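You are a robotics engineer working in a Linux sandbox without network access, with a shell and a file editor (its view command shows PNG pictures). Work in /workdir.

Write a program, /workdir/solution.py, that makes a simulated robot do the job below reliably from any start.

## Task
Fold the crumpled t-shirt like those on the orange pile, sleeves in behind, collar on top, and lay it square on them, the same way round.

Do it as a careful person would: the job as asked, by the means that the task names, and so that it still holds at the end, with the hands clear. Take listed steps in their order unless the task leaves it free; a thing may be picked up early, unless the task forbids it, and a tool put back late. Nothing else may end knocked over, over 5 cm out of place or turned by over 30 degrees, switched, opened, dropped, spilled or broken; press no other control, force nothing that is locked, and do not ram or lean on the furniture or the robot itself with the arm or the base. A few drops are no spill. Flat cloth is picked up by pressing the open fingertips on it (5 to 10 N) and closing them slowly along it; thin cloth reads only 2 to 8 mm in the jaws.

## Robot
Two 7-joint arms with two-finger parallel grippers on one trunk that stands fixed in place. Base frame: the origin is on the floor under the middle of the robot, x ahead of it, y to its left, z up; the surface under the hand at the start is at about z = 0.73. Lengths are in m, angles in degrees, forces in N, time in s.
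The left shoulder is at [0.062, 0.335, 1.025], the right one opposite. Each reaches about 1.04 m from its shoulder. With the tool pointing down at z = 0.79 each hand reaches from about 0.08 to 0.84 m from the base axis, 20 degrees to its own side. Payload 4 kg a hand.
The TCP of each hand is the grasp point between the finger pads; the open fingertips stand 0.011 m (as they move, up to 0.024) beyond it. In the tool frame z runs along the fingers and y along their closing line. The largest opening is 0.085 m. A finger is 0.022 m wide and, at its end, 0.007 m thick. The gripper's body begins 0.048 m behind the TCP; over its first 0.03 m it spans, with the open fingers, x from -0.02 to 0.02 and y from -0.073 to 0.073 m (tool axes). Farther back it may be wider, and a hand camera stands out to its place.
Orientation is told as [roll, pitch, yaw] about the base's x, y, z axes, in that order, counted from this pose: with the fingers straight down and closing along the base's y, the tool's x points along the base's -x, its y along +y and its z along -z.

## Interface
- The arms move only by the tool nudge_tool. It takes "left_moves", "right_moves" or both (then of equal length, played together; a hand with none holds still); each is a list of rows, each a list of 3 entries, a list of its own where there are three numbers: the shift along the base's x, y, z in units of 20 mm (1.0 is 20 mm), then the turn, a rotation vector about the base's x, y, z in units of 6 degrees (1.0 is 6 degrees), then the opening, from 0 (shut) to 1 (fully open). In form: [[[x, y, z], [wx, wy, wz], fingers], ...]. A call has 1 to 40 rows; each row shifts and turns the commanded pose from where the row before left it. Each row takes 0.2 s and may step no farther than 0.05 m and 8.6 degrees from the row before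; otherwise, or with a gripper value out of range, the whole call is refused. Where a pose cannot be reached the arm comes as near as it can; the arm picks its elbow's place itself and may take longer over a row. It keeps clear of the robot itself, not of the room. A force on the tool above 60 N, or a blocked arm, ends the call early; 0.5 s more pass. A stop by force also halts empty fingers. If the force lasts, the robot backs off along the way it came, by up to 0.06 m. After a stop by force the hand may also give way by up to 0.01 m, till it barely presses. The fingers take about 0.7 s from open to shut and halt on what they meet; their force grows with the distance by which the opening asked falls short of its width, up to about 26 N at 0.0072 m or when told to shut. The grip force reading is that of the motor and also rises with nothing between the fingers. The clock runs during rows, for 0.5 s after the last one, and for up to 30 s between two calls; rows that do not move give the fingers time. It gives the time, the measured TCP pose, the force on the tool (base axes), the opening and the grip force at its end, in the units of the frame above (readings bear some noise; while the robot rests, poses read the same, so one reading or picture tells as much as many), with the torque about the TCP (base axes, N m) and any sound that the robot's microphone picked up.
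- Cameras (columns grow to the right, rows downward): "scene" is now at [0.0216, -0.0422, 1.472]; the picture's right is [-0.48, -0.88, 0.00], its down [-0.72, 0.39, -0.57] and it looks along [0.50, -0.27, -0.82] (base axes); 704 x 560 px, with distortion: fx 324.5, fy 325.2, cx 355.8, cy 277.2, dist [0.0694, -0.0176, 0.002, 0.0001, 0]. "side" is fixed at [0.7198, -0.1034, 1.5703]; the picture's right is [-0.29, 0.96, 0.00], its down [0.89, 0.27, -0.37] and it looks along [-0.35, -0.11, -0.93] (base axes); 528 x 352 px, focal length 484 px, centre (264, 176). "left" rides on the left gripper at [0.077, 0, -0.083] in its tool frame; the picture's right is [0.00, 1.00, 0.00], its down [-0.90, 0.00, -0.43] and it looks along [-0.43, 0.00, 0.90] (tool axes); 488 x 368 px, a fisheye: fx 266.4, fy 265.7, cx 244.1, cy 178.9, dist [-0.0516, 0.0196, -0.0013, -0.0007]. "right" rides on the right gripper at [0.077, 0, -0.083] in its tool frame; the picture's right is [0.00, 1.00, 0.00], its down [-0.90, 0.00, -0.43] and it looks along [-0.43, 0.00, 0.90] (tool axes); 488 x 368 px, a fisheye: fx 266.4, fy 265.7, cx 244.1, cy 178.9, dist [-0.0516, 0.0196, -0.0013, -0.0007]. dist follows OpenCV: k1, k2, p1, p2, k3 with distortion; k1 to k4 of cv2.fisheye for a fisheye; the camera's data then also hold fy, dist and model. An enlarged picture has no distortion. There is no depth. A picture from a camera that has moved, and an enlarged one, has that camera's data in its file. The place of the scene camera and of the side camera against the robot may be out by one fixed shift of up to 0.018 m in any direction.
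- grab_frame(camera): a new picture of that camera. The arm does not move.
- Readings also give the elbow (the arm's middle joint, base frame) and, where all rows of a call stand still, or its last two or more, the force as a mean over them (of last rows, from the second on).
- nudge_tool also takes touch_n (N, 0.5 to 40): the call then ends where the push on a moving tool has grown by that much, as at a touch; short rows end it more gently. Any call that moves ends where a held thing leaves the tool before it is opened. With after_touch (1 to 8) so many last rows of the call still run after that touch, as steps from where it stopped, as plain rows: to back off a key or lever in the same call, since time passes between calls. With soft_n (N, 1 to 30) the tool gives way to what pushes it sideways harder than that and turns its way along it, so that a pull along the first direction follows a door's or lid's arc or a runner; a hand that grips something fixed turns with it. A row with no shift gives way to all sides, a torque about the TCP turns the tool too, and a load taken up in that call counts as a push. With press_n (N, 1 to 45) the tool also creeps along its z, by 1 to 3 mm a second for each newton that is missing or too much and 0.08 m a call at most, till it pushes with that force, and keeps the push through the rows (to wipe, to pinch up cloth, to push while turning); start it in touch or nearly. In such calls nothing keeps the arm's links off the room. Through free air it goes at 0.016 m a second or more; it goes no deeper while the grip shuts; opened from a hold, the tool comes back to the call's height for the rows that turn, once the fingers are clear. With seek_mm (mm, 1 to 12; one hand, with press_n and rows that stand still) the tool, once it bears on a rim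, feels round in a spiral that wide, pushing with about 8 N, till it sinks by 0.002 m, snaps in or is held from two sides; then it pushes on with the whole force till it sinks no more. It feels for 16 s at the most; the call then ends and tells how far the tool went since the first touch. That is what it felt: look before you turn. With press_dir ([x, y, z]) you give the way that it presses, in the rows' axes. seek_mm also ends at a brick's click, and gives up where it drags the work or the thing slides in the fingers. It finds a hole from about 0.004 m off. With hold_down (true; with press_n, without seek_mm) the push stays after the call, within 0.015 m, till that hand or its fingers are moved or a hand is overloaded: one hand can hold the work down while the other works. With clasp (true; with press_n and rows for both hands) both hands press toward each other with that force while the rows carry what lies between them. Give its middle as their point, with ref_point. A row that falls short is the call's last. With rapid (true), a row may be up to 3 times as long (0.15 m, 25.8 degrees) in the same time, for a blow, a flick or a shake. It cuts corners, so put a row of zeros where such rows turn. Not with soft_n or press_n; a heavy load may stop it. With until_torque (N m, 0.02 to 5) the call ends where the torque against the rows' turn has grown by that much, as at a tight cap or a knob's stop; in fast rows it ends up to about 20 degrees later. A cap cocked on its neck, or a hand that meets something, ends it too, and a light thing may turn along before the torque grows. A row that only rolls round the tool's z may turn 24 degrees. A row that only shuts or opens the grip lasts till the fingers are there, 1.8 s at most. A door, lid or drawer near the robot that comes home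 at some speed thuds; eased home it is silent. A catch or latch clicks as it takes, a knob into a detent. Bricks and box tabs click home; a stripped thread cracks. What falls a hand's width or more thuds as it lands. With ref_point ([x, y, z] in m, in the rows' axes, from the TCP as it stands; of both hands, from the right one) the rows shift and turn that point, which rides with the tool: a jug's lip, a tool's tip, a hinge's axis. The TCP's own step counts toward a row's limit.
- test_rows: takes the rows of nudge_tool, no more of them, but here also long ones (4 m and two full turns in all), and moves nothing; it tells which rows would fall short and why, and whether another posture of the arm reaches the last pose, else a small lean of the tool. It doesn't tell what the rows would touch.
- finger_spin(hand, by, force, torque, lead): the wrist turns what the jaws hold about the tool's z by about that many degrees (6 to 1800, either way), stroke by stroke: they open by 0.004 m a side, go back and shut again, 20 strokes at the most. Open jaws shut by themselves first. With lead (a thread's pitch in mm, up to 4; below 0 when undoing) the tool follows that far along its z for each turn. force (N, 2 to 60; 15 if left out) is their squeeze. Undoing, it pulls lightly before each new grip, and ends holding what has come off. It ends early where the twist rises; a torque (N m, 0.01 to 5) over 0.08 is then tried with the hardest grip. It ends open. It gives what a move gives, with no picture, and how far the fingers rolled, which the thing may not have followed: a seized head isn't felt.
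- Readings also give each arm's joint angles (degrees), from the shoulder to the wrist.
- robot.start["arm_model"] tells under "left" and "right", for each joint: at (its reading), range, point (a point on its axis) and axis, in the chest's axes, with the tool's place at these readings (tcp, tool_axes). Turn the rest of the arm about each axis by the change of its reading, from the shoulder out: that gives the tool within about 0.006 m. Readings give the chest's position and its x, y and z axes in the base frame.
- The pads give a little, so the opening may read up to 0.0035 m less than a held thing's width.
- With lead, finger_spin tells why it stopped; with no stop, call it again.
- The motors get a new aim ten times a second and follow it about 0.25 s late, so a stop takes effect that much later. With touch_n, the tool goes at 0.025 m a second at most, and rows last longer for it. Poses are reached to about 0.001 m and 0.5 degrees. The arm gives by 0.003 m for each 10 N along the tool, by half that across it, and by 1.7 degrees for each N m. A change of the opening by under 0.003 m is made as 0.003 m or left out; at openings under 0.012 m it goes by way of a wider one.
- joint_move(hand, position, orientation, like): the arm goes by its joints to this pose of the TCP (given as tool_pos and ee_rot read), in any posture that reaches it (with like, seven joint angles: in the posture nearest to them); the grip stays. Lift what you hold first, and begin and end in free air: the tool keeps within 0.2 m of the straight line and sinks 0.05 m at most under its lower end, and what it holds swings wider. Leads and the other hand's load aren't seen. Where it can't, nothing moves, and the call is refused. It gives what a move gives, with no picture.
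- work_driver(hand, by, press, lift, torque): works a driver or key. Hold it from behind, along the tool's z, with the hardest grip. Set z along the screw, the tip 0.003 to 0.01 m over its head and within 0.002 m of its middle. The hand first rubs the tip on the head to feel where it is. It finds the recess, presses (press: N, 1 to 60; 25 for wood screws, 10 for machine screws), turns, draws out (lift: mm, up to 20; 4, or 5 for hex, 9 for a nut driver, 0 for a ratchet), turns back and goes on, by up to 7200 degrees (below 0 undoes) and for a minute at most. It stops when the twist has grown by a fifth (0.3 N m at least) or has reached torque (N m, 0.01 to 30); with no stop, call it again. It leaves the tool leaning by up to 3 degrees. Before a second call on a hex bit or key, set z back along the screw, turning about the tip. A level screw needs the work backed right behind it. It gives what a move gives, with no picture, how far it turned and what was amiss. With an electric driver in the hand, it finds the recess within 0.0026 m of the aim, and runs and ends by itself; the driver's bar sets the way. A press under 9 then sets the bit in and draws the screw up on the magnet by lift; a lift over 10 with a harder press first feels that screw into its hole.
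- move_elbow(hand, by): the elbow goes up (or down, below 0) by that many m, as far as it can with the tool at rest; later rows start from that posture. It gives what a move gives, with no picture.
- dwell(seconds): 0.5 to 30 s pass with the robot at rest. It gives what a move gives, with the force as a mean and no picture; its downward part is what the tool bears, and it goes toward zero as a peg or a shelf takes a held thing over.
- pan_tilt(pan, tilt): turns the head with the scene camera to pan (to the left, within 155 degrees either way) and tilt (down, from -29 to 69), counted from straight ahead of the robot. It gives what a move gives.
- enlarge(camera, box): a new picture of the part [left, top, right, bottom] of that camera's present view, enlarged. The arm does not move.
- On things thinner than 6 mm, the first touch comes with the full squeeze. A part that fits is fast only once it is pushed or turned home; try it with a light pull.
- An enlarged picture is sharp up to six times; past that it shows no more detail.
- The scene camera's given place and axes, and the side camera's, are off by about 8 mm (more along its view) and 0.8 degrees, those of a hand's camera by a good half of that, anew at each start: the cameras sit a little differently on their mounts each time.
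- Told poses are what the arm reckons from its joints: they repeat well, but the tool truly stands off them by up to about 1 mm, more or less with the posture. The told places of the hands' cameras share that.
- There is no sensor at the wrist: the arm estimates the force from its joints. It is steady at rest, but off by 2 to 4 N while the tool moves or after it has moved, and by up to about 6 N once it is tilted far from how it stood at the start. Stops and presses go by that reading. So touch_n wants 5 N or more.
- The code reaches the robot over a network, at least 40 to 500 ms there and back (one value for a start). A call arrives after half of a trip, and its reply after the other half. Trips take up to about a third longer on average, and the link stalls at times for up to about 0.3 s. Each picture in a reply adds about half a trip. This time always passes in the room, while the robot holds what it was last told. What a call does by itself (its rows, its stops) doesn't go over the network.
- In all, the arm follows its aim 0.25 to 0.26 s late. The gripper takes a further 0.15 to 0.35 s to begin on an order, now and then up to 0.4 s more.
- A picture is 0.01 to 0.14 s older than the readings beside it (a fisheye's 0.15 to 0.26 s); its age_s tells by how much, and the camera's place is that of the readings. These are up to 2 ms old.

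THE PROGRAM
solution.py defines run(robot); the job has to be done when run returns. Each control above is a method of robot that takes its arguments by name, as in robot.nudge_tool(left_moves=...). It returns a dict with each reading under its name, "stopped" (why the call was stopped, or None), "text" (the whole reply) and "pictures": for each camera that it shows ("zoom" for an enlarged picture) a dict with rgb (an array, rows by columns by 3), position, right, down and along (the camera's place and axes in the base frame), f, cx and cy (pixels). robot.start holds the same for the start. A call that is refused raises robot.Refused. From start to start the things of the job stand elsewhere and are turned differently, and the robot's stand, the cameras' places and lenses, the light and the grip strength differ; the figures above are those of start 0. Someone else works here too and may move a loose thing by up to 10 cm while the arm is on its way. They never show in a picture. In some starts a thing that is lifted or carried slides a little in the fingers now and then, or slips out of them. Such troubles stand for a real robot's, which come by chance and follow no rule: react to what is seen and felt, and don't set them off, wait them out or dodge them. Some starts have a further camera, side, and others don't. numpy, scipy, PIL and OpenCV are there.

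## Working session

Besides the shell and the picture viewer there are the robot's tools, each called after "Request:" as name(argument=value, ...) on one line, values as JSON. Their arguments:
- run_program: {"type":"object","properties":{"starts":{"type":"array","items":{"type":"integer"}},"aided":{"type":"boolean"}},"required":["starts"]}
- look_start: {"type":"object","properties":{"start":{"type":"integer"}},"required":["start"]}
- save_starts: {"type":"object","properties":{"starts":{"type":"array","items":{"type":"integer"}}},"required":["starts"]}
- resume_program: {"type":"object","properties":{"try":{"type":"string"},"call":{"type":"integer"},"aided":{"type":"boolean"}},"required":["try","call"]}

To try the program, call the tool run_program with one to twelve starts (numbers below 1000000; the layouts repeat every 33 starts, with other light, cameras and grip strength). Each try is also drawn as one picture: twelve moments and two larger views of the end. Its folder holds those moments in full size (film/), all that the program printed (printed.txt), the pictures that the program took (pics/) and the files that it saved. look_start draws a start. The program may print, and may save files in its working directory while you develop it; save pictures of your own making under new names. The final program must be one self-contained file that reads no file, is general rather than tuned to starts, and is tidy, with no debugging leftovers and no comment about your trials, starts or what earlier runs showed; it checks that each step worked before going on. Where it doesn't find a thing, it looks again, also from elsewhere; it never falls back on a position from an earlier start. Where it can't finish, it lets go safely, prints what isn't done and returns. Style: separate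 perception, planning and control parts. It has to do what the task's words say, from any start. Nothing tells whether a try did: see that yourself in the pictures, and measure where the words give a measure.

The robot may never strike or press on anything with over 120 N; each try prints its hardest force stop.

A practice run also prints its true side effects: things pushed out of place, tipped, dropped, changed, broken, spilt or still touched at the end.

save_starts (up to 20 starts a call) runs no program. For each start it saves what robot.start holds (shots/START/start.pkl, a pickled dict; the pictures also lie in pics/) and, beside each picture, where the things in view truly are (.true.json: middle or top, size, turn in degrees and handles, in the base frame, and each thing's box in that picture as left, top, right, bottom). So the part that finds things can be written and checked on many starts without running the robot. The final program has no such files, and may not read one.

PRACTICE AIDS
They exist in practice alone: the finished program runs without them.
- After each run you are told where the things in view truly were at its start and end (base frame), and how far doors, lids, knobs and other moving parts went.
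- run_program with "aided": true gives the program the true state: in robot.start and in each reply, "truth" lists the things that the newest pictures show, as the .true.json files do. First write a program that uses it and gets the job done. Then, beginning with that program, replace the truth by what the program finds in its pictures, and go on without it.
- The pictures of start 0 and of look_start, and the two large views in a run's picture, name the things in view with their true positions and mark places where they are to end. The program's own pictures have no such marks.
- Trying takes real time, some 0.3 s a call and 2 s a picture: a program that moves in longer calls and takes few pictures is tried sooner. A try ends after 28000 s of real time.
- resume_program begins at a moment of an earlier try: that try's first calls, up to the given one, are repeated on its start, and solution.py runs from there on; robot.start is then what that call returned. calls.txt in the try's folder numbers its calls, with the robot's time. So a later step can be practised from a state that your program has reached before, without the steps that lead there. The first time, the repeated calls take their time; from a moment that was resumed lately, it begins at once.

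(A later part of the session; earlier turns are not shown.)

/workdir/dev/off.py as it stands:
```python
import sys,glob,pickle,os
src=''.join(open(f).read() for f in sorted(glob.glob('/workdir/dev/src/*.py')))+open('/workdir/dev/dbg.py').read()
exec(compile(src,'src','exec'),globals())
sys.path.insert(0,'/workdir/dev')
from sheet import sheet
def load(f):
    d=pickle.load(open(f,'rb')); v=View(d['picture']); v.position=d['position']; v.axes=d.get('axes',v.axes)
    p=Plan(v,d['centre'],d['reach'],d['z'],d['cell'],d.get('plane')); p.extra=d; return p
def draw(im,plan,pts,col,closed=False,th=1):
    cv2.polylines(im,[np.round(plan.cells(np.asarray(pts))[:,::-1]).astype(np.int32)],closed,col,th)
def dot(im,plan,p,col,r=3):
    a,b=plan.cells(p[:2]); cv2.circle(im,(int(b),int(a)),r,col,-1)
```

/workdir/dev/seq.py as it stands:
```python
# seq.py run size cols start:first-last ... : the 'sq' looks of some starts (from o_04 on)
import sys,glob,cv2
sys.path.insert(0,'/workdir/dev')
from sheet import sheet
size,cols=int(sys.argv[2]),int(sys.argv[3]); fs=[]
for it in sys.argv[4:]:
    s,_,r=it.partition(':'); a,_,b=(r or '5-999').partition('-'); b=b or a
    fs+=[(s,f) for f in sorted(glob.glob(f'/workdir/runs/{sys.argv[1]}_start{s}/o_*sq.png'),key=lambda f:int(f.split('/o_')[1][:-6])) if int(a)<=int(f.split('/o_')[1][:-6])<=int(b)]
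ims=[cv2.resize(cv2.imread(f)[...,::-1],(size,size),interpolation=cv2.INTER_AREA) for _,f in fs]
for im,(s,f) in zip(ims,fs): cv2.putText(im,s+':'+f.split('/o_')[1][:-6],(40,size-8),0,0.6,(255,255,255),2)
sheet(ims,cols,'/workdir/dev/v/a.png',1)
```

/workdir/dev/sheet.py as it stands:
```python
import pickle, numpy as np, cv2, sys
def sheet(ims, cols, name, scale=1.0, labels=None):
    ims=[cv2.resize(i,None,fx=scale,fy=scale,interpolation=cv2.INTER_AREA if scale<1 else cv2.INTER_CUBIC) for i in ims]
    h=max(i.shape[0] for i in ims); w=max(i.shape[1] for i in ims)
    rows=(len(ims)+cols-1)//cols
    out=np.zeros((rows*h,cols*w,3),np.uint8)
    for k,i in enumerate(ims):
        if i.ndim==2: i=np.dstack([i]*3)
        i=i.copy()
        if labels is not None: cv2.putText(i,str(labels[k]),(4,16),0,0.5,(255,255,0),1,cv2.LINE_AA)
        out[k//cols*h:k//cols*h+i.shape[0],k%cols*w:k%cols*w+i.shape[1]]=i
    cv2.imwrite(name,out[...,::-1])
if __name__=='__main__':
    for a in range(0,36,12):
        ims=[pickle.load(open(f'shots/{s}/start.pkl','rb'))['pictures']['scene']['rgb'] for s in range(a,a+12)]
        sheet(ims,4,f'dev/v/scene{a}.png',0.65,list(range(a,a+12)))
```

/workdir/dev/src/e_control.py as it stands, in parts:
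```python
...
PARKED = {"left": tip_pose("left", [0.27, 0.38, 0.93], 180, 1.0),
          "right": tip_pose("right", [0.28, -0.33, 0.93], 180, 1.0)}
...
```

Request:
run_program(starts=[110,111,112,113,114,115,116,117,139,142])

```text
start 110: the program ran to its end; ended at 1097 s after 415 calls; force stops 0; side effects: none; picture: runs/035_start110/film.png
truly, at the start (base frame, m): crumpled t-shirt middle [0.679, -0.123, 0.75], its own corners (two of the hem, then the upper outer ends) [[0.758, -0.206, 0.732], [0.647, -0.156, 0.731], [0.665, -0.058, 0.731], [0.758, -0.114, 0.737]], the middle of its top edge [0.709, -0.159, 0.742], 26% lying open; folded orange t-shirt middle [0.71, -0.386, 0.78], turned -90.0 degrees; folded orange t-shirt middle [0.715, -0.382, 0.76], turned -89.0 degrees; folded orange t-shirt middle [0.708, -0.39, 0.74], turned -91.0 degrees; red peg middle [0.62, 0.337, 0.774], turned -90.0 degrees; red peg middle [0.66, 0.337, 0.774], turned -90.0 degrees; red peg middle [0.7, 0.337, 0.774], turned -90.0 degrees
truly, at the end (base frame, m): crumpled t-shirt middle [0.42, 0.002, 0.739], its own corners (two of the hem, then the upper outer ends) [[0.424, -0.178, 0.738], [0.402, -0.148, 0.756], [0.516, 0.052, 0.748], [0.528, 0.061, 0.736]], the middle of its top edge [0.358, 0.163, 0.754], 38% lying open; red peg middle [0.62, 0.337, 0.774], turned -90.0 degrees; red peg middle [0.66, 0.337, 0.774], turned -90.0 degrees
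diagonal o4 t=56 
shoulders o8 t=113 
hem o9 t=150 
side o10 t=168 
   short 196.0 {'left': 0.033, 'right': 0.028}
side o11 t=202 
   short 220.3 {'left': 0.07, 'right': 0.015}
Trying again, as a carry was cut short (out of reach).
   short 225.5 {'left': 0.029, 'right': 0.0}
   short 229.4 {'left': 0.199}
   short 231.9 {'left': 0.055}
hem o14 t=245 1 [340 159] b6
Trying again, as the left hand holds no cloth.
hem o17 t=283 0 [340 158] b6
   short 289.9 {'left': 0.018, 'right': 0.009}
Trying again, as the left hand holds no cloth.
hem o20 t=317 0 [339 158] b6
Trying again, as the left hand holds no cloth.
over o22 t=351 1 [189 162] b4
diagonal o23 t=386 
diagonal o27 t=447 
diagonal o31 t=507 
diagonal o35 t=574 
diagonal o39 t=633 
shoulders o43 t=693 
   short 719.8 {'left': 0.02, 'right': 0.004}
Trying again, as a carry was cut short (out of reach).
   short 722.5 {'left': 0.052, 'right': 0.035}
   short 723.6 {'left': 0.086, 'right': 0.064}
hem o47 t=738 
side o48 t=755 
side o49 t=782 
hem o50 t=808 -2 [342 145] b12
over o51 t=839 -4 [171 152] b5
stack o52 t=878 177 [164 155] b4
   o54 off [  1 -14] -12.0 over 21
   pull [40 62] [-20  19]
   o55 off [ 2 10] -7.5 over 16
   pull [-66 -62] [  8 -18]
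   o56 off [-10  -8] -0.9 over 29
Trying again, as a part of the shirt sticks out from the pile.
diagonal o59 t=964 
diagonal o63 t=1026 
GAVE UP 1091.6

start 111: the program ran to its end; ended at 832 s after 374 calls; force stops 0; side effects: none; picture: runs/035_start111/film.png
truly, at the start (base frame, m): crumpled t-shirt middle [0.604, -0.153, 0.75], its own corners (two of the hem, then the upper outer ends) [[0.631, -0.264, 0.732], [0.561, -0.164, 0.731], [0.625, -0.089, 0.731], [0.677, -0.185, 0.737]], the middle of its top edge [0.611, -0.199, 0.742], 26% lying open; red peg middle [0.57, 0.287, 0.774], turned -90.0 degrees; red peg middle [0.61, 0.287, 0.774], turned -90.0 degrees; folded orange t-shirt middle [0.66, -0.436, 0.78], turned -90.0 degrees; red peg middle [0.65, 0.287, 0.774], turned -90.0 degrees; folded orange t-shirt middle [0.665, -0.432, 0.76], turned -89.0 degrees; red peg middle [0.69, 0.287, 0.774], turned -90.0 degrees; folded orange t-shirt middle [0.658, -0.44, 0.74], turned -91.0 degrees; red peg middle [0.73, 0.287, 0.774], turned -90.0 degrees; red peg middle [0.77, 0.287, 0.774], turned -90.0 degrees
truly, at the end (base frame, m): crumpled t-shirt middle [0.531, 0.009, 0.737], its own corners (two of the hem, then the upper outer ends) [[0.356, -0.029, 0.748], [0.366, 0.033, 0.745], [0.611, 0.089, 0.742], [0.599, 0.02, 0.756]], the middle of its top edge [0.685, 0.01, 0.732], 56% lying open; red peg middle [0.57, 0.287, 0.774], turned -90.0 degrees; red peg middle [0.61, 0.287, 0.774], turned -90.0 degrees; folded orange t-shirt middle [0.655, -0.439, 0.78], turned -90.0 degrees; red peg middle [0.65, 0.287, 0.774], turned -90.0 degrees; folded orange t-shirt middle [0.665, -0.432, 0.76], turned -89.0 degrees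; folded orange t-shirt middle [0.658, -0.44, 0.74], turned -91.0 degrees
Trying again, as the views of the pile disagree.
Trying again, as the views of the pile disagree.
Trying again, as the views of the pile disagree.
Trying again, as the views of the pile disagree.
Trying again, as the views of the pile disagree.
diagonal o10 t=182 
shoulders o14 t=242 
hem o15 t=275 
side o16 t=290 
side o17 t=315 
hem o18 t=340 2 [348 142] b11
over o19 t=363 1 [172 147] b5
stack o20 t=394 182 [161 173] b10
   o22 off [ -4 -12] -3.1 over 31
   pull [39 70] [-1 14]
   o23 off [ 7 -7] -11.7 over 27
   pull [39 70] [-25  10]
   o24 off [ 1 13] -1.9 over 29
Trying again, as a part of the shirt sticks out from the pile.
diagonal o27 t=469 
diagonal o31 t=533 
shoulders o35 t=594 
diagonal o36 t=628 
shoulders o40 t=685 
hem o41 t=713 
side o42 t=729 
   short 751.1 {'left': 0.021, 'right': 0.0}
side o43 t=756 
   short 773.4 {'left': 0.07, 'right': 0.026}
Trying again, as a carry was cut short (out of reach).
   short 776.7 {'left': 0.048, 'right': 0.018}
   short 780.8 {'left': 0.199}
   short 783.4 {'left': 0.035}
hem o46 t=795 2 [349 163] b8
   short 800.3 {'left': 0.033, 'right': 0.02}
Trying again, as the left hand holds no cloth.
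hem o49 t=817 2 [349 164] b8
   short 822.0 {'left': 0.031, 'right': 0.021}
Trying again, as the left hand holds no cloth.
GAVE UP 824.6

start 112: the program ran to its end; ended at 859 s after 378 calls; force stops 0; side effects: none; picture: runs/035_start112/film.png
truly, at the start (base frame, m): crumpled t-shirt middle [0.542, -0.093, 0.75], its own corners (two of the hem, then the upper outer ends) [[0.574, -0.203, 0.732], [0.499, -0.106, 0.731], [0.56, -0.028, 0.731], [0.616, -0.122, 0.737]], the middle of its top edge [0.552, -0.138, 0.742], 27% lying open; folded orange t-shirt middle [0.56, -0.386, 0.78], turned -90.0 degrees; folded orange t-shirt middle [0.565, -0.382, 0.76], turned -89.0 degrees; folded orange t-shirt middle [0.558, -0.39, 0.74], turned -91.0 degrees; red peg middle [0.47, 0.337, 0.774], turned -90.0 degrees; red peg middle [0.51, 0.337, 0.774], turned -90.0 degrees; red peg middle [0.55, 0.337, 0.774], turned -90.0 degrees; red peg middle [0.59, 0.337, 0.774], turned -90.0 degrees; red peg middle [0.63, 0.337, 0.774], turned -90.0 degrees; red peg middle [0.67, 0.337, 0.774], turned -90.0 degrees
truly, at the end (base frame, m): crumpled t-shirt middle [0.628, -0.014, 0.735], its own corners (two of the hem, then the upper outer ends) [[0.451, -0.15, 0.737], [0.478, 0.107, 0.739], [0.73, 0.149, 0.734], [0.713, -0.192, 0.737]], the middle of its top edge [0.768, 0.009, 0.732], 85% lying open; red peg middle [0.47, 0.337, 0.774], turned -90.0 degrees; red peg middle [0.51, 0.337, 0.774], turned -90.0 degrees; red peg middle [0.55, 0.337, 0.774], turned -90.0 degrees; folded orange t-shirt middle [0.56, -0.386, 0.78], turned -90.0 degrees; folded orange t-shirt middle [0.565, -0.382, 0.76], turned -89.0 degrees; folded orange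 t-shirt middle [0.558, -0.39, 0.74], turned -91.0 degrees; red peg middle [0.59, 0.337, 0.774], turned -90.0 degrees; red peg middle [0.63, 0.337, 0.774], turned -90.0 degrees; red peg middle [0.67, 0.337, 0.774], turned -90.0 degrees
diagonal o4 t=52 
shoulders o8 t=101 
hem o9 t=132 
side o10 t=149 
   short 173.2 {'left': 0.048, 'right': 0.028}
side o11 t=178 
   short 194.9 {'left': 0.072, 'right': 0.018}
Trying again, as a carry was cut short (out of reach).
   short 199.2 {'left': 0.035, 'right': 0.001}
   short 202.5 {'left': 0.203}
   short 204.7 {'left': 0.056}
hem o14 t=215 2 [349 161] b6
   short 219.7 {'left': 0.018, 'right': 0.01}
Trying again, as the left hand holds no cloth.
hem o17 t=245 1 [349 160] b7
   short 250.8 {'left': 0.018, 'right': 0.01}
Trying again, as the left hand holds no cloth.
hem o20 t=271 1 [348 160] b7
   short 277.4 {'left': 0.02, 'right': 0.009}
Trying again, as the left hand holds no cloth.
hem o23 t=302 1 [349 160] b7
   short 307.0 {'left': 0.018, 'right': 0.01}
Trying again, as the left hand holds no cloth.
hem o26 t=324 1 [345 160] b7
   short 328.5 {'left': 0.018, 'right': 0.01}
Trying again, as the left hand holds no cloth.
hem o29 t=348 1 [346 160] b7
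Trying again, as the left hand holds no cloth.
over o31 t=380 7 [193 163] b3
diagonal o32 t=407 
   missed
shoulders o39 t=475 
   short 489.7 {'left': 0.045, 'right': 0.035}
Trying again, as a carry was cut short (out of reach).
   short 492.6 {'left': 0.055, 'right': 0.035}
   short 493.4 {'left': 0.078, 'right': 0.051}
diagonal o42 t=507 
shoulders o46 t=564 
   short 582.4 {'left': 0.074, 'right': 0.059}
   short 583.9 {'left': 0.1, 'right': 0.078}
shoulders o47 t=593 
diagonal o48 t=629 
shoulders o52 t=680 
diagonal o53 t=714 
diagonal o57 t=773 
shoulders o61 t=824 
GAVE UP 855.4

start 113: the program ran to its end; ended at 716 s after 268 calls; force stops 0; side effects: none; picture: runs/035_start113/film.png
truly, at the start (base frame, m): crumpled t-shirt middle [0.634, -0.18, 0.75], its own corners (two of the hem, then the upper outer ends) [[0.714, -0.262, 0.732], [0.603, -0.213, 0.731], [0.619, -0.115, 0.731], [0.713, -0.17, 0.737]], the middle of its top edge [0.664, -0.216, 0.742], 26% lying open; folded orange t-shirt middle [0.71, -0.436, 0.78], turned -90.0 degrees; red peg middle [0.62, 0.287, 0.774], turned -90.0 degrees; folded orange t-shirt middle [0.715, -0.432, 0.76], turned -89.0 degrees; red peg middle [0.66, 0.287, 0.774], turned -90.0 degrees; folded orange t-shirt middle [0.708, -0.44, 0.74], turned -91.0 degrees; red peg middle [0.7, 0.287, 0.774], turned -90.0 degrees
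truly, at the end (base frame, m): crumpled t-shirt middle [0.703, -0.438, 0.802], its own corners (two of the hem, then the upper outer ends) [[0.793, -0.391, 0.798], [0.782, -0.47, 0.8], [0.736, -0.423, 0.795], [0.72, -0.461, 0.803]], the middle of its top edge [0.787, -0.448, 0.799], 28% lying open; red peg middle [0.62, 0.287, 0.774], turned -90.0 degrees; red peg middle [0.66, 0.287, 0.774], turned -90.0 degrees
diagonal o4 t=57 
shoulders o8 t=111 
hem o9 t=148 
side o10 t=167 
   short 193.2 {'left': 0.03, 'right': 0.001}
   short 195.1 {'left': 0.06, 'right': 0.025}
side o11 t=201 
   short 217.1 {'left': 0.09, 'right': 0.022}
Trying again, as a carry was cut short (out of reach).
   short 222.3 {'left': 0.035, 'right': 0.0}
   short 227.4 {'left': 0.208}
   short 230.0 {'left': 0.047}
diagonal o14 t=243 
shoulders o18 t=299 
   short 322.5 {'left': 0.058, 'right': 0.033}
Trying again, as a carry was cut short (out of reach).
   short 325.2 {'left': 0.055, 'right': 0.035}
   short 327.1 {'left': 0.069, 'right': 0.04}
diagonal o21 t=340 
shoulders o25 t=410 
   short 434.3 {'left': 0.054, 'right': 0.033}
Trying again, as a carry was cut short (out of reach).
   short 437.2 {'left': 0.057, 'right': 0.034}
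   short 438.7 {'left': 0.072, 'right': 0.038}
shoulders o29 t=458 
hem o30 t=491 
side o31 t=510 
side o32 t=540 
hem o33 t=571 2 [348 147] b11
over o34 t=604 0 [176 154] b4
stack o35 t=634 -175 [166 149] b4
   o37 off [ -5 -10] -0.3 over 16
   height 0.814 pile 0.787
DONE 672.6
   pull [40 59] [-8 30]
   o38 off [ 1 23] 10.9 over 21
   pull [ 40 -59] [-16 -27]
   o39 off [-2 -7] -1.2 over 17

start 114: the program ran to its end; ended at 329 s after 243 calls; force stops 0; side effects: none; picture: runs/035_start114/film.png
truly, at the start (base frame, m): crumpled t-shirt middle [0.52, -0.163, 0.75], its own corners (two of the hem, then the upper outer ends) [[0.571, -0.266, 0.732], [0.481, -0.184, 0.731], [0.527, -0.097, 0.731], [0.598, -0.178, 0.737]], the middle of its top edge [0.538, -0.207, 0.742], 27% lying open; folded orange t-shirt middle [0.56, -0.436, 0.78], turned -90.0 degrees; folded orange t-shirt middle [0.565, -0.432, 0.76], turned -89.0 degrees; folded orange t-shirt middle [0.558, -0.44, 0.74], turned -91.0 degrees; red peg middle [0.47, 0.287, 0.774], turned -90.0 degrees; red peg middle [0.51, 0.287, 0.774], turned -90.0 degrees; red peg middle [0.55, 0.287, 0.774], turned -90.0 degrees; red peg middle [0.59, 0.287, 0.774], turned -90.0 degrees; red peg middle [0.63, 0.287, 0.774], turned -90.0 degrees
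truly, at the end (base frame, m): crumpled t-shirt middle [0.52, -0.163, 0.75], its own corners (two of the hem, then the upper outer ends) [[0.571, -0.266, 0.732], [0.481, -0.184, 0.731], [0.527, -0.097, 0.731], [0.598, -0.178, 0.737]], the middle of its top edge [0.538, -0.207, 0.742], 27% lying open; red peg middle [0.47, 0.287, 0.774], turned -90.0 degrees; red peg middle [0.51, 0.287, 0.774], turned -90.0 degrees; red peg middle [0.55, 0.287, 0.774], turned -90.0 degrees; folded orange t-shirt middle [0.56, -0.436, 0.78], turned -90.0 degrees; folded orange t-shirt middle [0.565, -0.432, 0.76], turned -89.0 degrees; folded orange t-shirt middle [0.558, -0.44, 0.74], turned -91.0 degrees; red peg middle [0.59, 0.287, 0.774], turned -90.0 degrees; red peg middle [0.63, 0.287, 0.774], turned -90.0 degrees; red peg middle [0.67, 0.287, 0.774], turned -90.0 degrees
Trying again, as the pile is not in sight.
Trying again, as the pile is not in sight.
Trying again, as the pile is not in sight.
Trying again, as the pile is not in sight.
Trying again, as the pile is not in sight.
Trying again, as the pile is not in sight.
Trying again, as the pile is not in sight.
Trying again, as the pile is not in sight.
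Trying again, as the pile is not in sight.
Trying again, as the pile is not in sight.
Trying again, as the pile is not in sight.
Trying again, as the pile is not in sight.
Trying again, as the pile is not in sight.
Trying again, as the pile is not in sight.
Trying again, as the pile is not in sight.
Trying again, as the pile is not in sight.
Trying again, as the pile is not in sight.
Trying again, as the pile is not in sight.
Trying again, as the pile is not in sight.
Trying again, as the pile is not in sight.
Trying again, as the pile is not in sight.
Trying again, as the pile is not in sight.
GAVE UP 327.7

start 115: the program ran to its end; ended at 348 s after 140 calls; force stops 0; side effects: none; picture: runs/035_start115/film.png
truly, at the start (base frame, m): crumpled t-shirt middle [0.535, -0.158, 0.75], its own corners (two of the hem, then the upper outer ends) [[0.608, -0.246, 0.732], [0.501, -0.187, 0.731], [0.526, -0.092, 0.731], [0.614, -0.155, 0.737]], the middle of its top edge [0.562, -0.196, 0.742], 26% lying open; folded orange t-shirt middle [0.56, -0.436, 0.78], turned -90.0 degrees; folded orange t-shirt middle [0.565, -0.432, 0.76], turned -89.0 degrees; folded orange t-shirt middle [0.558, -0.44, 0.74], turned -91.0 degrees; red peg middle [0.47, 0.287, 0.774], turned -90.0 degrees; red peg middle [0.51, 0.287, 0.774], turned -90.0 degrees; red peg middle [0.55, 0.287, 0.774], turned -90.0 degrees; red peg middle [0.59, 0.287, 0.774], turned -90.0 degrees
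truly, at the end (base frame, m): crumpled t-shirt middle [0.554, -0.433, 0.802], its own corners (two of the hem, then the upper outer ends) [[0.631, -0.335, 0.776], [0.633, -0.474, 0.797], [0.568, -0.414, 0.795], [0.579, -0.408, 0.797]], the middle of its top edge [0.641, -0.429, 0.791], 29% lying open; red peg middle [0.47, 0.287, 0.774], turned -90.0 degrees; red peg middle [0.51, 0.287, 0.774], turned -90.0 degrees; folded orange t-shirt middle [0.549, -0.446, 0.78], turned -93.0 degrees; red peg middle [0.55, 0.287, 0.774], turned -90.0 degrees; folded orange t-shirt middle [0.565, -0.432, 0.76], turned -89.0 degrees; folded orange t-shirt middle [0.558, -0.44, 0.74], turned -91.0 degrees; red peg middle [0.59, 0.287, 0.774], turned -90.0 degrees; red peg middle [0.63, 0.287, 0.774], turned -90.0 degrees; red peg middle [0.67, 0.287, 0.774], turned -90.0 degrees
diagonal o5 t=55 
shoulders o9 t=108 
hem o10 t=142 
side o11 t=159 
side o12 t=184 
hem o13 t=212 2 [364 151] b9
over o14 t=243 0 [184 157] b3
stack o15 t=272 178 [170 162] b6
   o17 off [-2 -7] 2.5 over 12
   height 0.812 pile 0.785
DONE 304.4
   pull [-69 -65] [ 10 -14]
   o18 off [-10 -24] 9.3 over 23
   pull [ 0 65] [25 20]
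   o19 off [ 5 16] 4.9 over 16

start 116: the program ran to its end; ended at 370 s after 148 calls; force stops 0; side effects: none; picture: runs/035_start116/film.png
truly, at the start (base frame, m): crumpled t-shirt middle [0.565, -0.209, 0.75], its own corners (two of the hem, then the upper outer ends) [[0.631, -0.303, 0.732], [0.529, -0.236, 0.731], [0.562, -0.142, 0.731], [0.645, -0.213, 0.737]], the middle of its top edge [0.589, -0.249, 0.742], 27% lying open; folded orange t-shirt middle [0.61, -0.486, 0.78], turned -90.0 degrees; folded orange t-shirt middle [0.616, -0.481, 0.76], turned -89.0 degrees; folded orange t-shirt middle [0.608, -0.49, 0.74], turned -91.0 degrees; red peg middle [0.52, 0.237, 0.774], turned -90.0 degrees; red peg middle [0.56, 0.237, 0.774], turned -90.0 degrees; red peg middle [0.6, 0.237, 0.774], turned -90.0 degrees
truly, at the end (base frame, m): crumpled t-shirt middle [0.599, -0.488, 0.802], its own corners (two of the hem, then the upper outer ends) [[0.679, -0.42, 0.799], [0.669, -0.515, 0.798], [0.616, -0.483, 0.795], [0.608, -0.509, 0.805]], the middle of its top edge [0.69, -0.51, 0.792], 30% lying open; red peg middle [0.52, 0.237, 0.774], turned -90.0 degrees; red peg middle [0.56, 0.237, 0.774], turned -90.0 degrees; red peg middle [0.6, 0.237, 0.774], turned -90.0 degrees; folded orange t-shirt middle [0.608, -0.487, 0.78], turned -90.0 degrees; folded orange t-shirt middle [0.615, -0.481, 0.76], turned -89.0 degrees; folded orange t-shirt middle [0.608, -0.49, 0.74], turned -91.0 degrees; red peg middle [0.64, 0.237, 0.774], turned -90.0 degrees
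diagonal o4 t=54 
shoulders o8 t=110 
hem o9 t=144 
side o10 t=160 
   short 188.2 {'left': 0.491}
side o11 t=199 
hem o12 t=224 -1 [349 149] b6
over o13 t=254 -0 [172 151] b5
stack o14 t=282 -177 [174 155] b8
   o16 off [-10  -2] 3.1 over 15
   pull [43 61] [12  0]
   o17 off [-1 11] 1.4 over 10
   height 0.820 pile 0.786
DONE 326.1
   pull [-71  61] [17 16]
   o18 off [-6 20] -6.1 over 18
   pull [  0 -61] [ 16 -18]
   o19 off [ 1 -6] -1.8 over 12

start 117: the program ran to its end; ended at 877 s after 359 calls; force stops 0; side effects: none; picture: runs/035_start117/film.png
truly, at the start (base frame, m): crumpled t-shirt middle [0.599, -0.109, 0.75], its own corners (two of the hem, then the upper outer ends) [[0.633, -0.218, 0.732], [0.556, -0.123, 0.731], [0.616, -0.044, 0.731], [0.674, -0.137, 0.737]], the middle of its top edge [0.609, -0.154, 0.742], 26% lying open; folded orange t-shirt middle [0.66, -0.386, 0.78], turned -90.0 degrees; folded orange t-shirt middle [0.665, -0.382, 0.76], turned -89.0 degrees; folded orange t-shirt middle [0.658, -0.39, 0.74], turned -91.0 degrees; red peg middle [0.57, 0.337, 0.774], turned -90.0 degrees; red peg middle [0.61, 0.337, 0.774], turned -90.0 degrees; red peg middle [0.65, 0.337, 0.774], turned -90.0 degrees; red peg middle [0.69, 0.337, 0.774], turned -90.0 degrees
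truly, at the end (base frame, m): crumpled t-shirt middle [0.645, -0.006, 0.735], its own corners (two of the hem, then the upper outer ends) [[0.466, -0.132, 0.734], [0.484, 0.113, 0.74], [0.742, 0.172, 0.745], [0.734, -0.202, 0.733]], the middle of its top edge [0.782, -0.002, 0.732], 88% lying open; red peg middle [0.57, 0.337, 0.774], turned -90.0 degrees; red peg middle [0.61, 0.337, 0.774], turned -90.0 degrees; folded orange t-shirt middle [0.66, -0.386, 0.78], turned -90.0 degrees; red peg middle [0.65, 0.337, 0.774], turned -90.0 degrees; folded orange t-shirt middle [0.665, -0.382, 0.76], turned -89.0 degrees; folded orange t-shirt middle [0.658, -0.39, 0.74], turned -91.0 degrees
diagonal o4 t=49 
shoulders o8 t=103 
hem o9 t=133 
side o10 t=149 
   short 168.8 {'left': 0.049, 'right': 0.027}
side o11 t=174 
   short 194.5 {'left': 0.071, 'right': 0.018}
Trying again, as a carry was cut short (out of reach).
   short 199.0 {'left': 0.029, 'right': 0.0}
   short 203.1 {'left': 0.204}
   short 205.6 {'left': 0.054}
hem o14 t=216 2 [347 160] b8
   short 222.4 {'left': 0.021, 'right': 0.011}
Trying again, as the left hand holds no cloth.
hem o17 t=248 2 [347 159] b8
   short 253.9 {'left': 0.02, 'right': 0.01}
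Trying again, as the left hand holds no cloth.
hem o20 t=276 1 [345 159] b9
   short 281.5 {'left': 0.016, 'right': 0.01}
Trying again, as the left hand holds no cloth.
hem o23 t=302 1 [346 159] b9
   short 308.4 {'left': 0.021, 'right': 0.009}
Trying again, as the left hand holds no cloth.
hem o26 t=330 0 [345 159] b8
   short 336.0 {'left': 0.017, 'right': 0.01}
Trying again, as the left hand holds no cloth.
hem o29 t=365 0 [344 159] b8
Trying again, as the left hand holds no cloth.
diagonal o31 t=395 
shoulders o35 t=453 
diagonal o36 t=488 
diagonal o40 t=553 
shoulders o44 t=609 
diagonal o45 t=642 
shoulders o49 t=699 
shoulders o50 t=731 
diagonal o51 t=764 
shoulders o55 t=813 
shoulders o56 t=842 
GAVE UP 872.7

start 139: the program ran to its end; ended at 325 s after 149 calls; force stops 0; side effects: none; picture: runs/035_start139/film.png
truly, at the start (base frame, m): crumpled t-shirt middle [0.587, -0.076, 0.75], its own corners (two of the hem, then the upper outer ends) [[0.683, -0.138, 0.732], [0.563, -0.114, 0.731], [0.559, -0.015, 0.731], [0.662, -0.049, 0.737]], the middle of its top edge [0.624, -0.104, 0.742], 27% lying open; folded orange t-shirt middle [0.66, -0.336, 0.78], turned -90.0 degrees; folded orange t-shirt middle [0.666, -0.331, 0.76], turned -89.0 degrees; folded orange t-shirt middle [0.658, -0.34, 0.74], turned -91.0 degrees
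truly, at the end (base frame, m): crumpled t-shirt middle [0.655, -0.346, 0.801], its own corners (two of the hem, then the upper outer ends) [[0.756, -0.328, 0.804], [0.73, -0.409, 0.802], [0.68, -0.346, 0.794], [0.671, -0.365, 0.804]], the middle of its top edge [0.734, -0.352, 0.799], 29% lying open; red peg middle [0.57, 0.387, 0.774], turned -90.0 degrees; red peg middle [0.61, 0.387, 0.774], turned -90.0 degrees; folded orange t-shirt middle [0.654, -0.339, 0.78], turned -93.0 degrees; red peg middle [0.65, 0.387, 0.774], turned -90.0 degrees; folded orange t-shirt middle [0.665, -0.332, 0.76], turned -89.0 degrees; folded orange t-shirt middle [0.658, -0.34, 0.74], turned -91.0 degrees
   STOP 25.6 stopped in row 5 (right hand): the arm was blocked (upper arm on something outside); the commanded p
   STOP 46.4 stopped in row 7 (right hand): the arm was blocked (upper arm on something outside); the commanded p
   STOP 50.7 stopped in row 5 (right hand): the arm was blocked (upper arm on something outside); the commanded p
Trying again, as the right hand cannot get to [ 0.28 -0.33  0.95].
diagonal o4 t=57 
shoulders o8 t=104 
hem o9 t=135 
side o10 t=150 
   short 171.9 {'left': 0.049, 'right': 0.027}
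side o11 t=177 
hem o12 t=201 2 [352 155] b6
over o13 t=225 2 [179 157] b4
stack o14 t=252 -176 [172 162] b5
   o16 off [  0 -20] -10.1 over 32
   pull [42 65] [-16  25]
   o17 off [3 7] 1.3 over 20
   height 0.816 pile 0.783
DONE 292.7
   pull [42 65] [-13  12]
   o18 off [ 3 25] 9.3 over 22
   pull [ 42 -65] [-15 -28]
   o19 off [ 2 -7] -5.3 over 24

start 142: the program ran to its end; ended at 375 s after 157 calls; force stops 0; side effects: none; picture: runs/035_start142/film.png
truly, at the start (base frame, m): crumpled t-shirt middle [0.627, -0.084, 0.75], its own corners (two of the hem, then the upper outer ends) [[0.686, -0.183, 0.732], [0.589, -0.109, 0.731], [0.628, -0.018, 0.731], [0.706, -0.094, 0.737]], the middle of its top edge [0.648, -0.126, 0.742], 26% lying open; folded orange t-shirt middle [0.66, -0.336, 0.78], turned -90.0 degrees; folded orange t-shirt middle [0.666, -0.331, 0.76], turned -89.0 degrees; folded orange t-shirt middle [0.658, -0.34, 0.74], turned -91.0 degrees; red peg middle [0.57, 0.387, 0.774], turned -90.0 degrees; red peg middle [0.61, 0.387, 0.774], turned -90.0 degrees
truly, at the end (base frame, m): crumpled t-shirt middle [0.655, -0.337, 0.802], its own corners (two of the hem, then the upper outer ends) [[0.75, -0.345, 0.799], [0.711, -0.403, 0.799], [0.667, -0.317, 0.799], [0.658, -0.36, 0.801]], the middle of its top edge [0.743, -0.351, 0.803], 28% lying open; red peg middle [0.57, 0.387, 0.774], turned -90.0 degrees; red peg middle [0.61, 0.387, 0.774], turned -90.0 degrees; folded orange t-shirt middle [0.652, -0.339, 0.78], turned -93.0 degrees; red peg middle [0.65, 0.387, 0.774], turned -90.0 degrees; folded orange t-shirt middle [0.665, -0.332, 0.76], turned -89.0 degrees; folded orange t-shirt middle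 [0.658, -0.34, 0.74], turned -91.0 degrees
   STOP 45.2 stopped in row 7 (right hand): the arm was blocked (upper arm on something outside); the commanded p
   STOP 49.2 stopped in row 5 (right hand): the arm was blocked (upper arm on something outside); the commanded p
Trying again, as the right hand cannot get to [ 0.28 -0.33  0.95].
   STOP 50.7 stopped in row 1 (right hand): the arm was blocked (upper arm on something outside); the commanded p
diagonal o4 t=55 
shoulders o8 t=113 
hem o9 t=141 
side o10 t=158 
side o11 t=189 
hem o12 t=222 0 [347 150] b4
over o13 t=252 2 [181 150] b3
stack o14 t=277 -170 [161 150] b8
   o16 off [  7 -14] -4.3 over 25
   pull [ 0 59] [-12  13]
   o17 off [ 0 10] 4.5 over 23
   pull [ 39 -59] [ -5 -12]
   o18 off [ 3 -8] 0.6 over 25
   height 0.817 pile 0.785
DONE 339.4
   pull [-64  59] [ 7 30]
   o19 off [-5 24] -6.8 over 26
   pull [  0 -59] [ 16 -23]
   o20 off [ 1 -4] 1.9 over 21
```

```bash
cd /workdir
f(){ awk -v a=$2 -v b=$3 '$1>=a && $1<=b' runs/035_start$1/log.txt | sed "s/F \[[^]]*\]//g; s/gap [0-9.]*//g; s/{}//; s/'//g; s/, /,/g; s/stopped in.*/STOP/" | cut -c1-230; }; f 139 20 32; echo; f 139 42 47; echo; f 112 160 175;  f 112 185 221
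```

```text
23.7 swing right True L [0.36,0.29,0.99] yaw 180 q [-12,4,-20,113,1,63,-9] el [0.08,0.34,1.45] R [0.44,-0.2,0.99] yaw 190 q [43,17,32,99,-10,67,1] el [0.16,-0.25,1.43]
25.6  {left: 0.006,right: 0.007} L [0.28,0.38,0.96] yaw 180 q [-22,-5,-9,130,-1,55,14] el [0.02,0.32,1.44]   R [0.29,-0.32,0.95] yaw 181 q [40,-6,36,130,4,55,-6] el [0.03,-0.36,1.44]   STOP
29.5  {right: 0.002} L [0.28,0.38,0.96] yaw 180 q [-22,-5,-9,130,-1,55,14] el [0.02,0.32,1.44]   R [0.55,-0.24,1.0] yaw 190 q [50,25,30,96,22,56,-25] el [0.18,-0.2,1.41]   

42.8  {right: 0.001} L [0.28,0.38,0.96] yaw 180 q [-22,-5,-9,130,-1,56,14] el [0.02,0.32,1.44]   R [0.55,-0.33,1.0] yaw 180 q [41,22,56,101,-27,52,25] el [0.19,-0.23,1.41]   
46.4  {left: 0.002,right: 0.048} L [0.27,0.38,0.95] yaw 180 q [-22,-6,-8,130,-1,55,15] el [0.02,0.32,1.44]   R [0.33,-0.32,0.96] yaw 180 q [63,-5,57,127,7,53,-9] el [0.05,-0.36,1.44]   STOP

164.1 {press_n: 6} {right: 0.003,left: 0.002} L [0.37,-0.12,0.76] yaw 180 q [57,48,-7,94,28,36,-84] el [0.24,0.07,1.3]   R [0.59,-0.18,0.76] yaw 180 q [32,53,29,86,-32,49,8] el [0.35,-0.15,1.27]   
168.7  {right: 0.005,left: 0.004} L [0.37,-0.05,0.77] yaw 180 q [68,43,16,106,-2,27,-55] el [0.17,0.07,1.33]   R [0.58,-0.01,0.77] yaw 180 q [46,60,31,68,-31,61,-12] el [0.32,-0.07,1.23]   
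172.4  {left: 0.001,right: 0.001} L [0.37,-0.03,0.84] yaw 180 q [85,38,44,107,-28,38,-28] el [0.09,0.07,1.35]   R [0.58,0.01,0.84] yaw 180 q [47,56,33,62,-28,70,-16] el [0.3,-0.08,1.26]   
173.2  {left: 0.048,right: 0.028} L [0.37,-0.03,0.85] yaw 180 q [86,38,45,107,-27,39,-29] el [0.09,0.07,1.35]   R [0.58,0.01,0.87] yaw 180 q [47,54,33,60,-27,74,-17] el [0.3,-0.08,1.27]   
192.2 {press_n: 6} {left: 0.003,right: 0.002} L [0.58,0.17,0.76] yaw 182 q [171,-59,136,87,48,54,-52] el [0.42,0.37,1.25]   R [0.37,0.1,0.76] yaw 181 q [79,50,30,98,-23,32,-39] el [0.13,-0.02,1.3]   
194.9  {left: 0.072,right: 0.018} L [0.58,0.06,0.82] yaw 182 q [175,-80,90,74,80,93,-71] el [0.47,0.35,1.11]   R [0.37,0.05,0.78] yaw 182 q [77,43,30,106,-22,30,-35] el [0.13,-0.05,1.33]   
197.4  {right: 0.001} L [0.58,0.06,0.82] yaw 182 q [175,-80,90,74,80,93,-71] el [0.47,0.35,1.11]   R [0.37,0.05,0.85] yaw 182 q [80,36,35,103,-17,40,-38] el [0.11,-0.08,1.36]   
199.2  {left: 0.035,right: 0.001} L [0.58,0.06,0.86] yaw 182 q [176,-74,92,72,74,93,-69] el [0.46,0.35,1.15]   R [0.37,0.05,0.89] yaw 182 q [82,33,37,100,-14,46,-40] el [0.1,-0.1,1.38]   
201.7  {right: 0.001} L [0.58,0.06,0.86] yaw 182 q [176,-74,92,72,74,93,-69] el [0.46,0.35,1.15]   R [0.28,-0.33,0.95] yaw 180 q [65,-13,55,132,13,56,-17] el [0.03,-0.41,1.44]   
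202.5  {left: 0.203} L [0.58,0.06,0.86] yaw 182 q [176,-74,92,72,74,93,-69] el [0.46,0.35,1.15]   R [0.28,-0.33,0.95] yaw 180 q [65,-12,55,132,13,56,-17] el [0.03,-0.41,1.44]   
204.7  {left: 0.056} L [0.58,0.06,0.87] yaw 182 q [175,-71,95,71,70,91,-68] el [0.46,0.35,1.17]   R [0.28,-0.33,0.95] yaw 180 q [65,-12,55,132,13,56,-17] el [0.03,-0.41,1.44]   
205.6  {left: 0.002} L [0.58,0.06,0.89] yaw 182 q [176,-69,94,69,69,93,-67] el [0.45,0.35,1.18]   R [0.28,-0.33,0.95] yaw 180 q [65,-12,55,132,13,56,-17] el [0.03,-0.41,1.44]   
208.6  {left: 0.003,right: 0.001} L [0.27,0.38,0.95] yaw 180 q [109,-63,49,132,43,97,-74] el [0.19,0.68,1.22]   R [0.28,-0.33,0.95] yaw 180 q [65,-13,56,132,12,56,-16] el [0.03,-0.41,1.44]   
213.0  {right: 0.002} L [0.27,0.38,0.95] yaw 180 q [109,-63,49,132,43,97,-74] el [0.19,0.68,1.22]   R [0.44,-0.02,0.97] yaw 180 q [76,24,45,100,-14,48,-28] el [0.11,-0.16,1.41]   
215.1  {right: 0.002} L [0.27,0.38,0.95] yaw 180 q [109,-63,49,132,43,97,-74] el [0.19,0.68,1.22]   R [0.44,-0.01,1.01] yaw 180 q [77,23,46,93,-11,57,-31] el [0.1,-0.17,1.41]   
218.5  {left: 0.001,right: 0.001} L [0.37,0.06,0.83] yaw 271 q [168,-43,120,122,51,33,-172] el [0.34,0.37,1.34]   R [0.36,-0.06,0.83] yaw 92 q [64,33,44,123,-60,42,-66] el [0.17,-0.12,1.38]   
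219.7  {left: 0.018,right: 0.01} L [0.37,0.06,0.78] yaw 272 q [175,-46,133,124,57,22,-176] el [0.36,0.34,1.32]   R [0.36,-0.06,0.77] yaw 92 q [59,41,37,125,-74,38,-52] el [0.21,-0.1,1.34]   
```

```bash
cd /workdir; python3 dev/seq.py 035 250 8 110:52-56 111:20-24 113:35-39 115:15-19 116:14-19 139:14-19 142:14-20
```

```text
(no output)
```

View /workdir/dev/v/a.png

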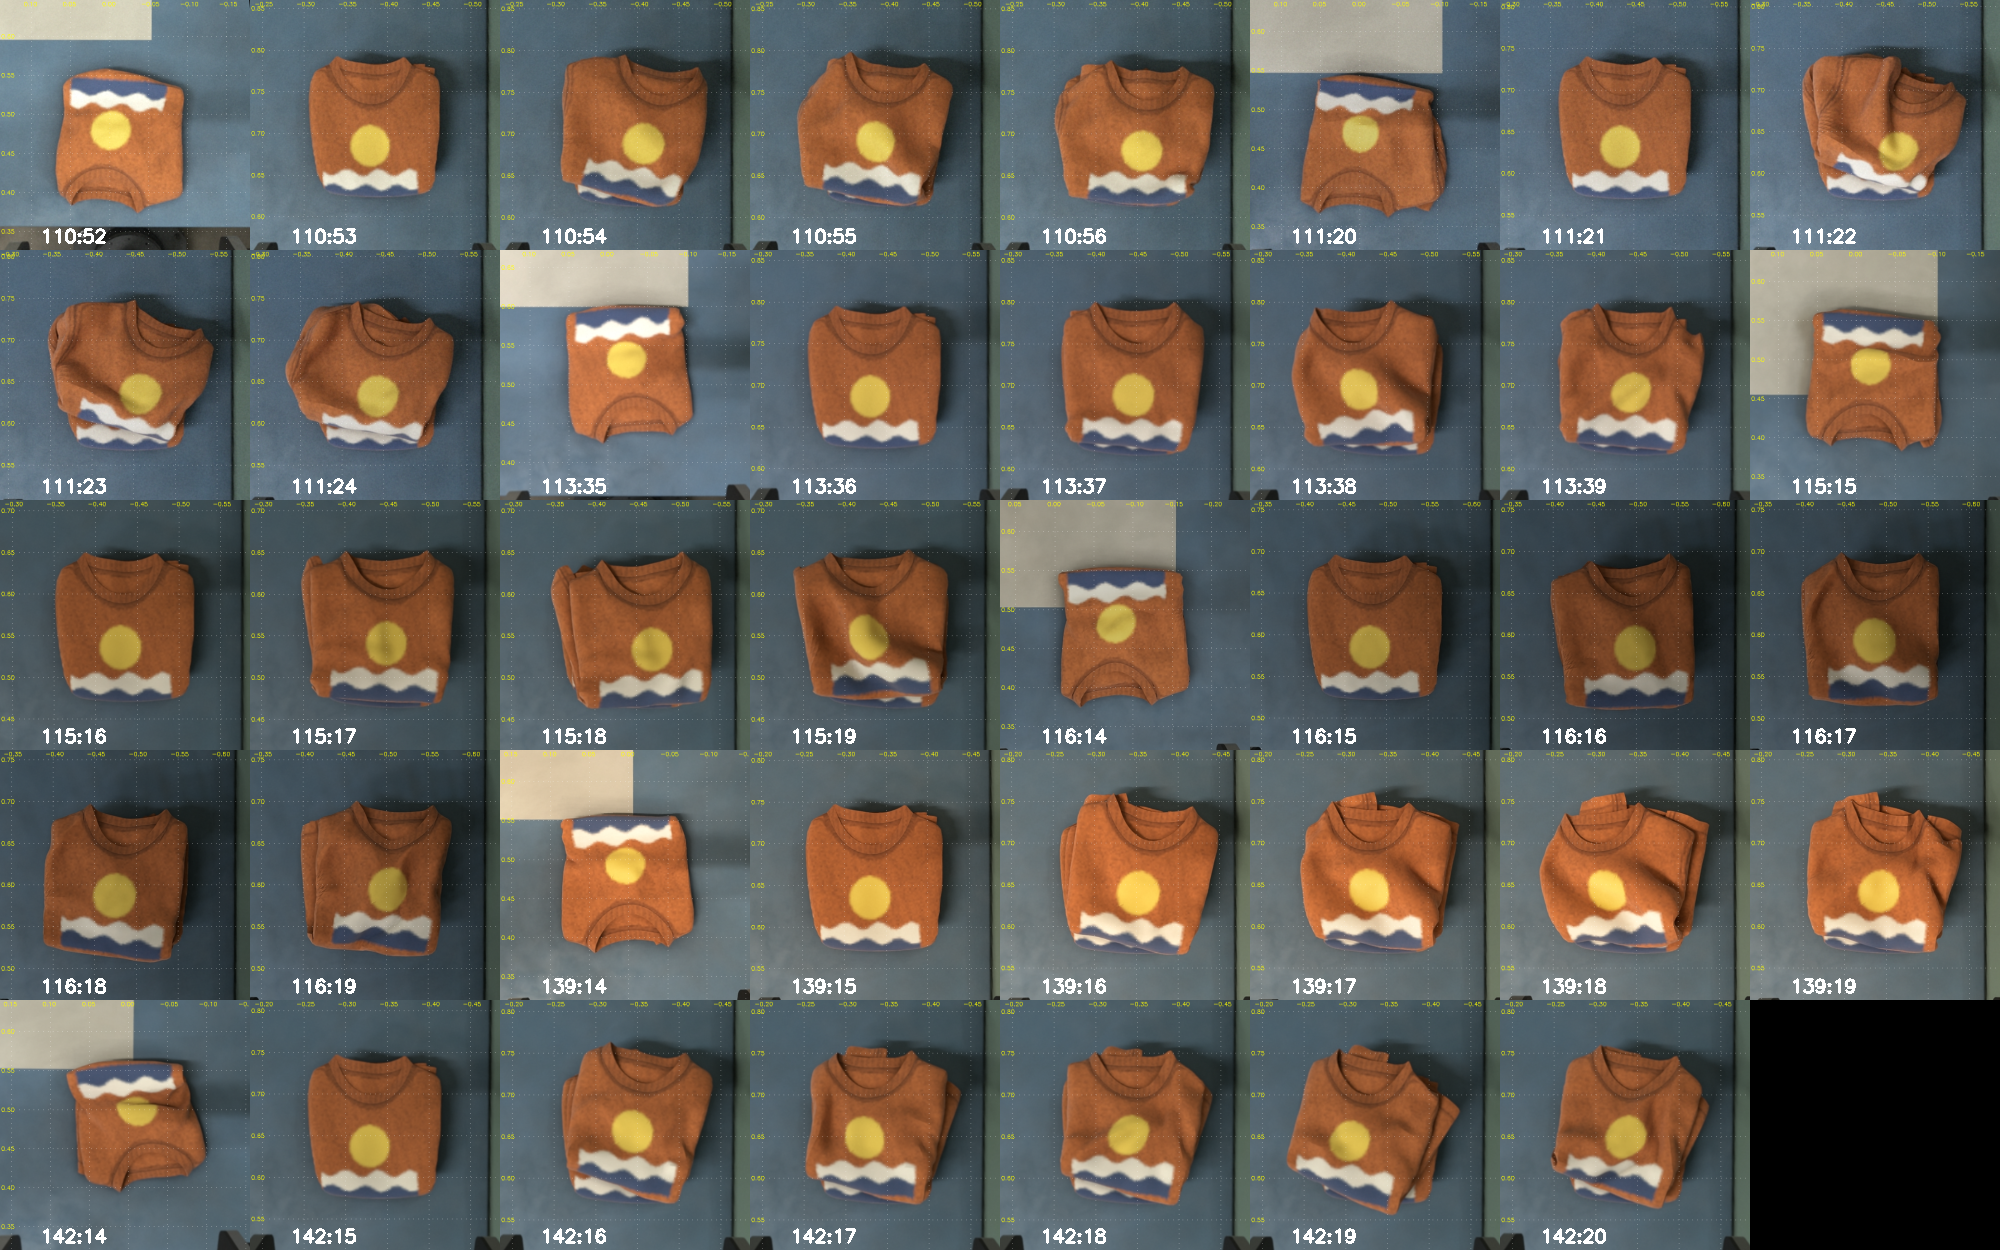

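```bash
cd /workdir
python3 - <<'E'
import json,glob,numpy as np,collections
c=collections.defaultdict(list)
for s in range(33):
    f=glob.glob(f'shots/{s}/**/*scene.true.json',recursive=True)[0]
    d=json.load(open(f)); d=d if isinstance(d,list) else d.get('things',d)
    p=[t['centre'] for t in d if 'folded' in t['name']]
    if p: p=max(p,key=lambda c:c[2]); c[(round(p[0],2),round(p[1],2))].append(s)
    else: print('no pile',s)
for k,v in sorted(c.items()): print(k,v,round(np.hypot(k[0]+0.07-0.062,k[1]+0.062-0.335),3))
exec(open('/workdir/dev/off.py').read())
ims=[cv2.resize(pickle.load(open(f'runs/035_start114/o_0{n}scene.pkl','rb'))['picture']['rgb'],(528,420)) for n in (1,2)]
fs=sorted(glob.glob('runs/035_start111/pics/*right.png'))[:5]
ims+=[cv2.resize(cv2.imread(f)[...,::-1],(528,420)) for f in fs[-4:]]
sheet(ims,3,'dev/v/a.png',1)
E
grep swing runs/035_start111/log.txt | head -4 | cut -c1-250
```

```text
(0.56, -0.54) [8, 21] 0.992
(0.56, -0.49) [23, 32] 0.951
(0.56, -0.44) [9, 15, 16] 0.912
(0.56, -0.39) [2, 13] 0.873
(0.56, -0.34) [24] 0.836
(0.61, -0.49) [17, 25] 0.982
(0.61, -0.44) [0, 4, 30, 31] 0.944
(0.61, -0.39) [3, 5] 0.906
(0.61, -0.34) [19, 22] 0.87
(0.66, -0.54) [6] 1.052
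(0.66, -0.49) [28] 1.014
(0.66, -0.44) [12, 29] 0.977
(0.66, -0.39) [18] 0.941
(0.66, -0.34) [1, 7, 10] 0.907
(0.71, -0.54) [26] 1.085
(0.71, -0.44) [14] 1.012
(0.71, -0.39) [11, 20, 27] 0.977
11.9 swing left True L [0.36, 0.29, 0.99] yaw 180 q [-7, 4, -15, 113, 1, 63, -8] el [0.08, 0.34, 1.45] R [0.47, -0.42, 1.06] yaw -0 q [36, 26, 75, 89, -26, 84, -140] el [0.22, -0.22, 1.4]
23.0 swing right True L [0.36, 0.29, 0.99] yaw 180 q [-7, 4, -15, 113, 1, 63, -8] el [0.08, 0.34, 1.44] R [0.44, -0.2, 0.99] yaw 190 q [44, 17, 33, 99, -10, 67, 2] el [0.15, -0.25, 1.43]
34.3 swing right True L [0.27, 0.38, 0.95] yaw 180 q [-17, -6, -3, 130, 0, 55, 14] el [0.02, 0.32, 1.44] R [0.57, -0.41, 1.01] yaw 255 q [19, 23, 38, 89, -14, 60, 95] el [0.22, -0.28, 1.41]
45.1 swing left True L [0.36, 0.29, 0.99] yaw 180 q [-7, 4, -15, 113, 1, 63, -9] el [0.08, 0.34, 1.44] R [0.54, -0.42, 0.99] yaw 180 q [26, 22, 54, 101, -30, 53, 38] el [0.21, -0.26, 1.41]
```

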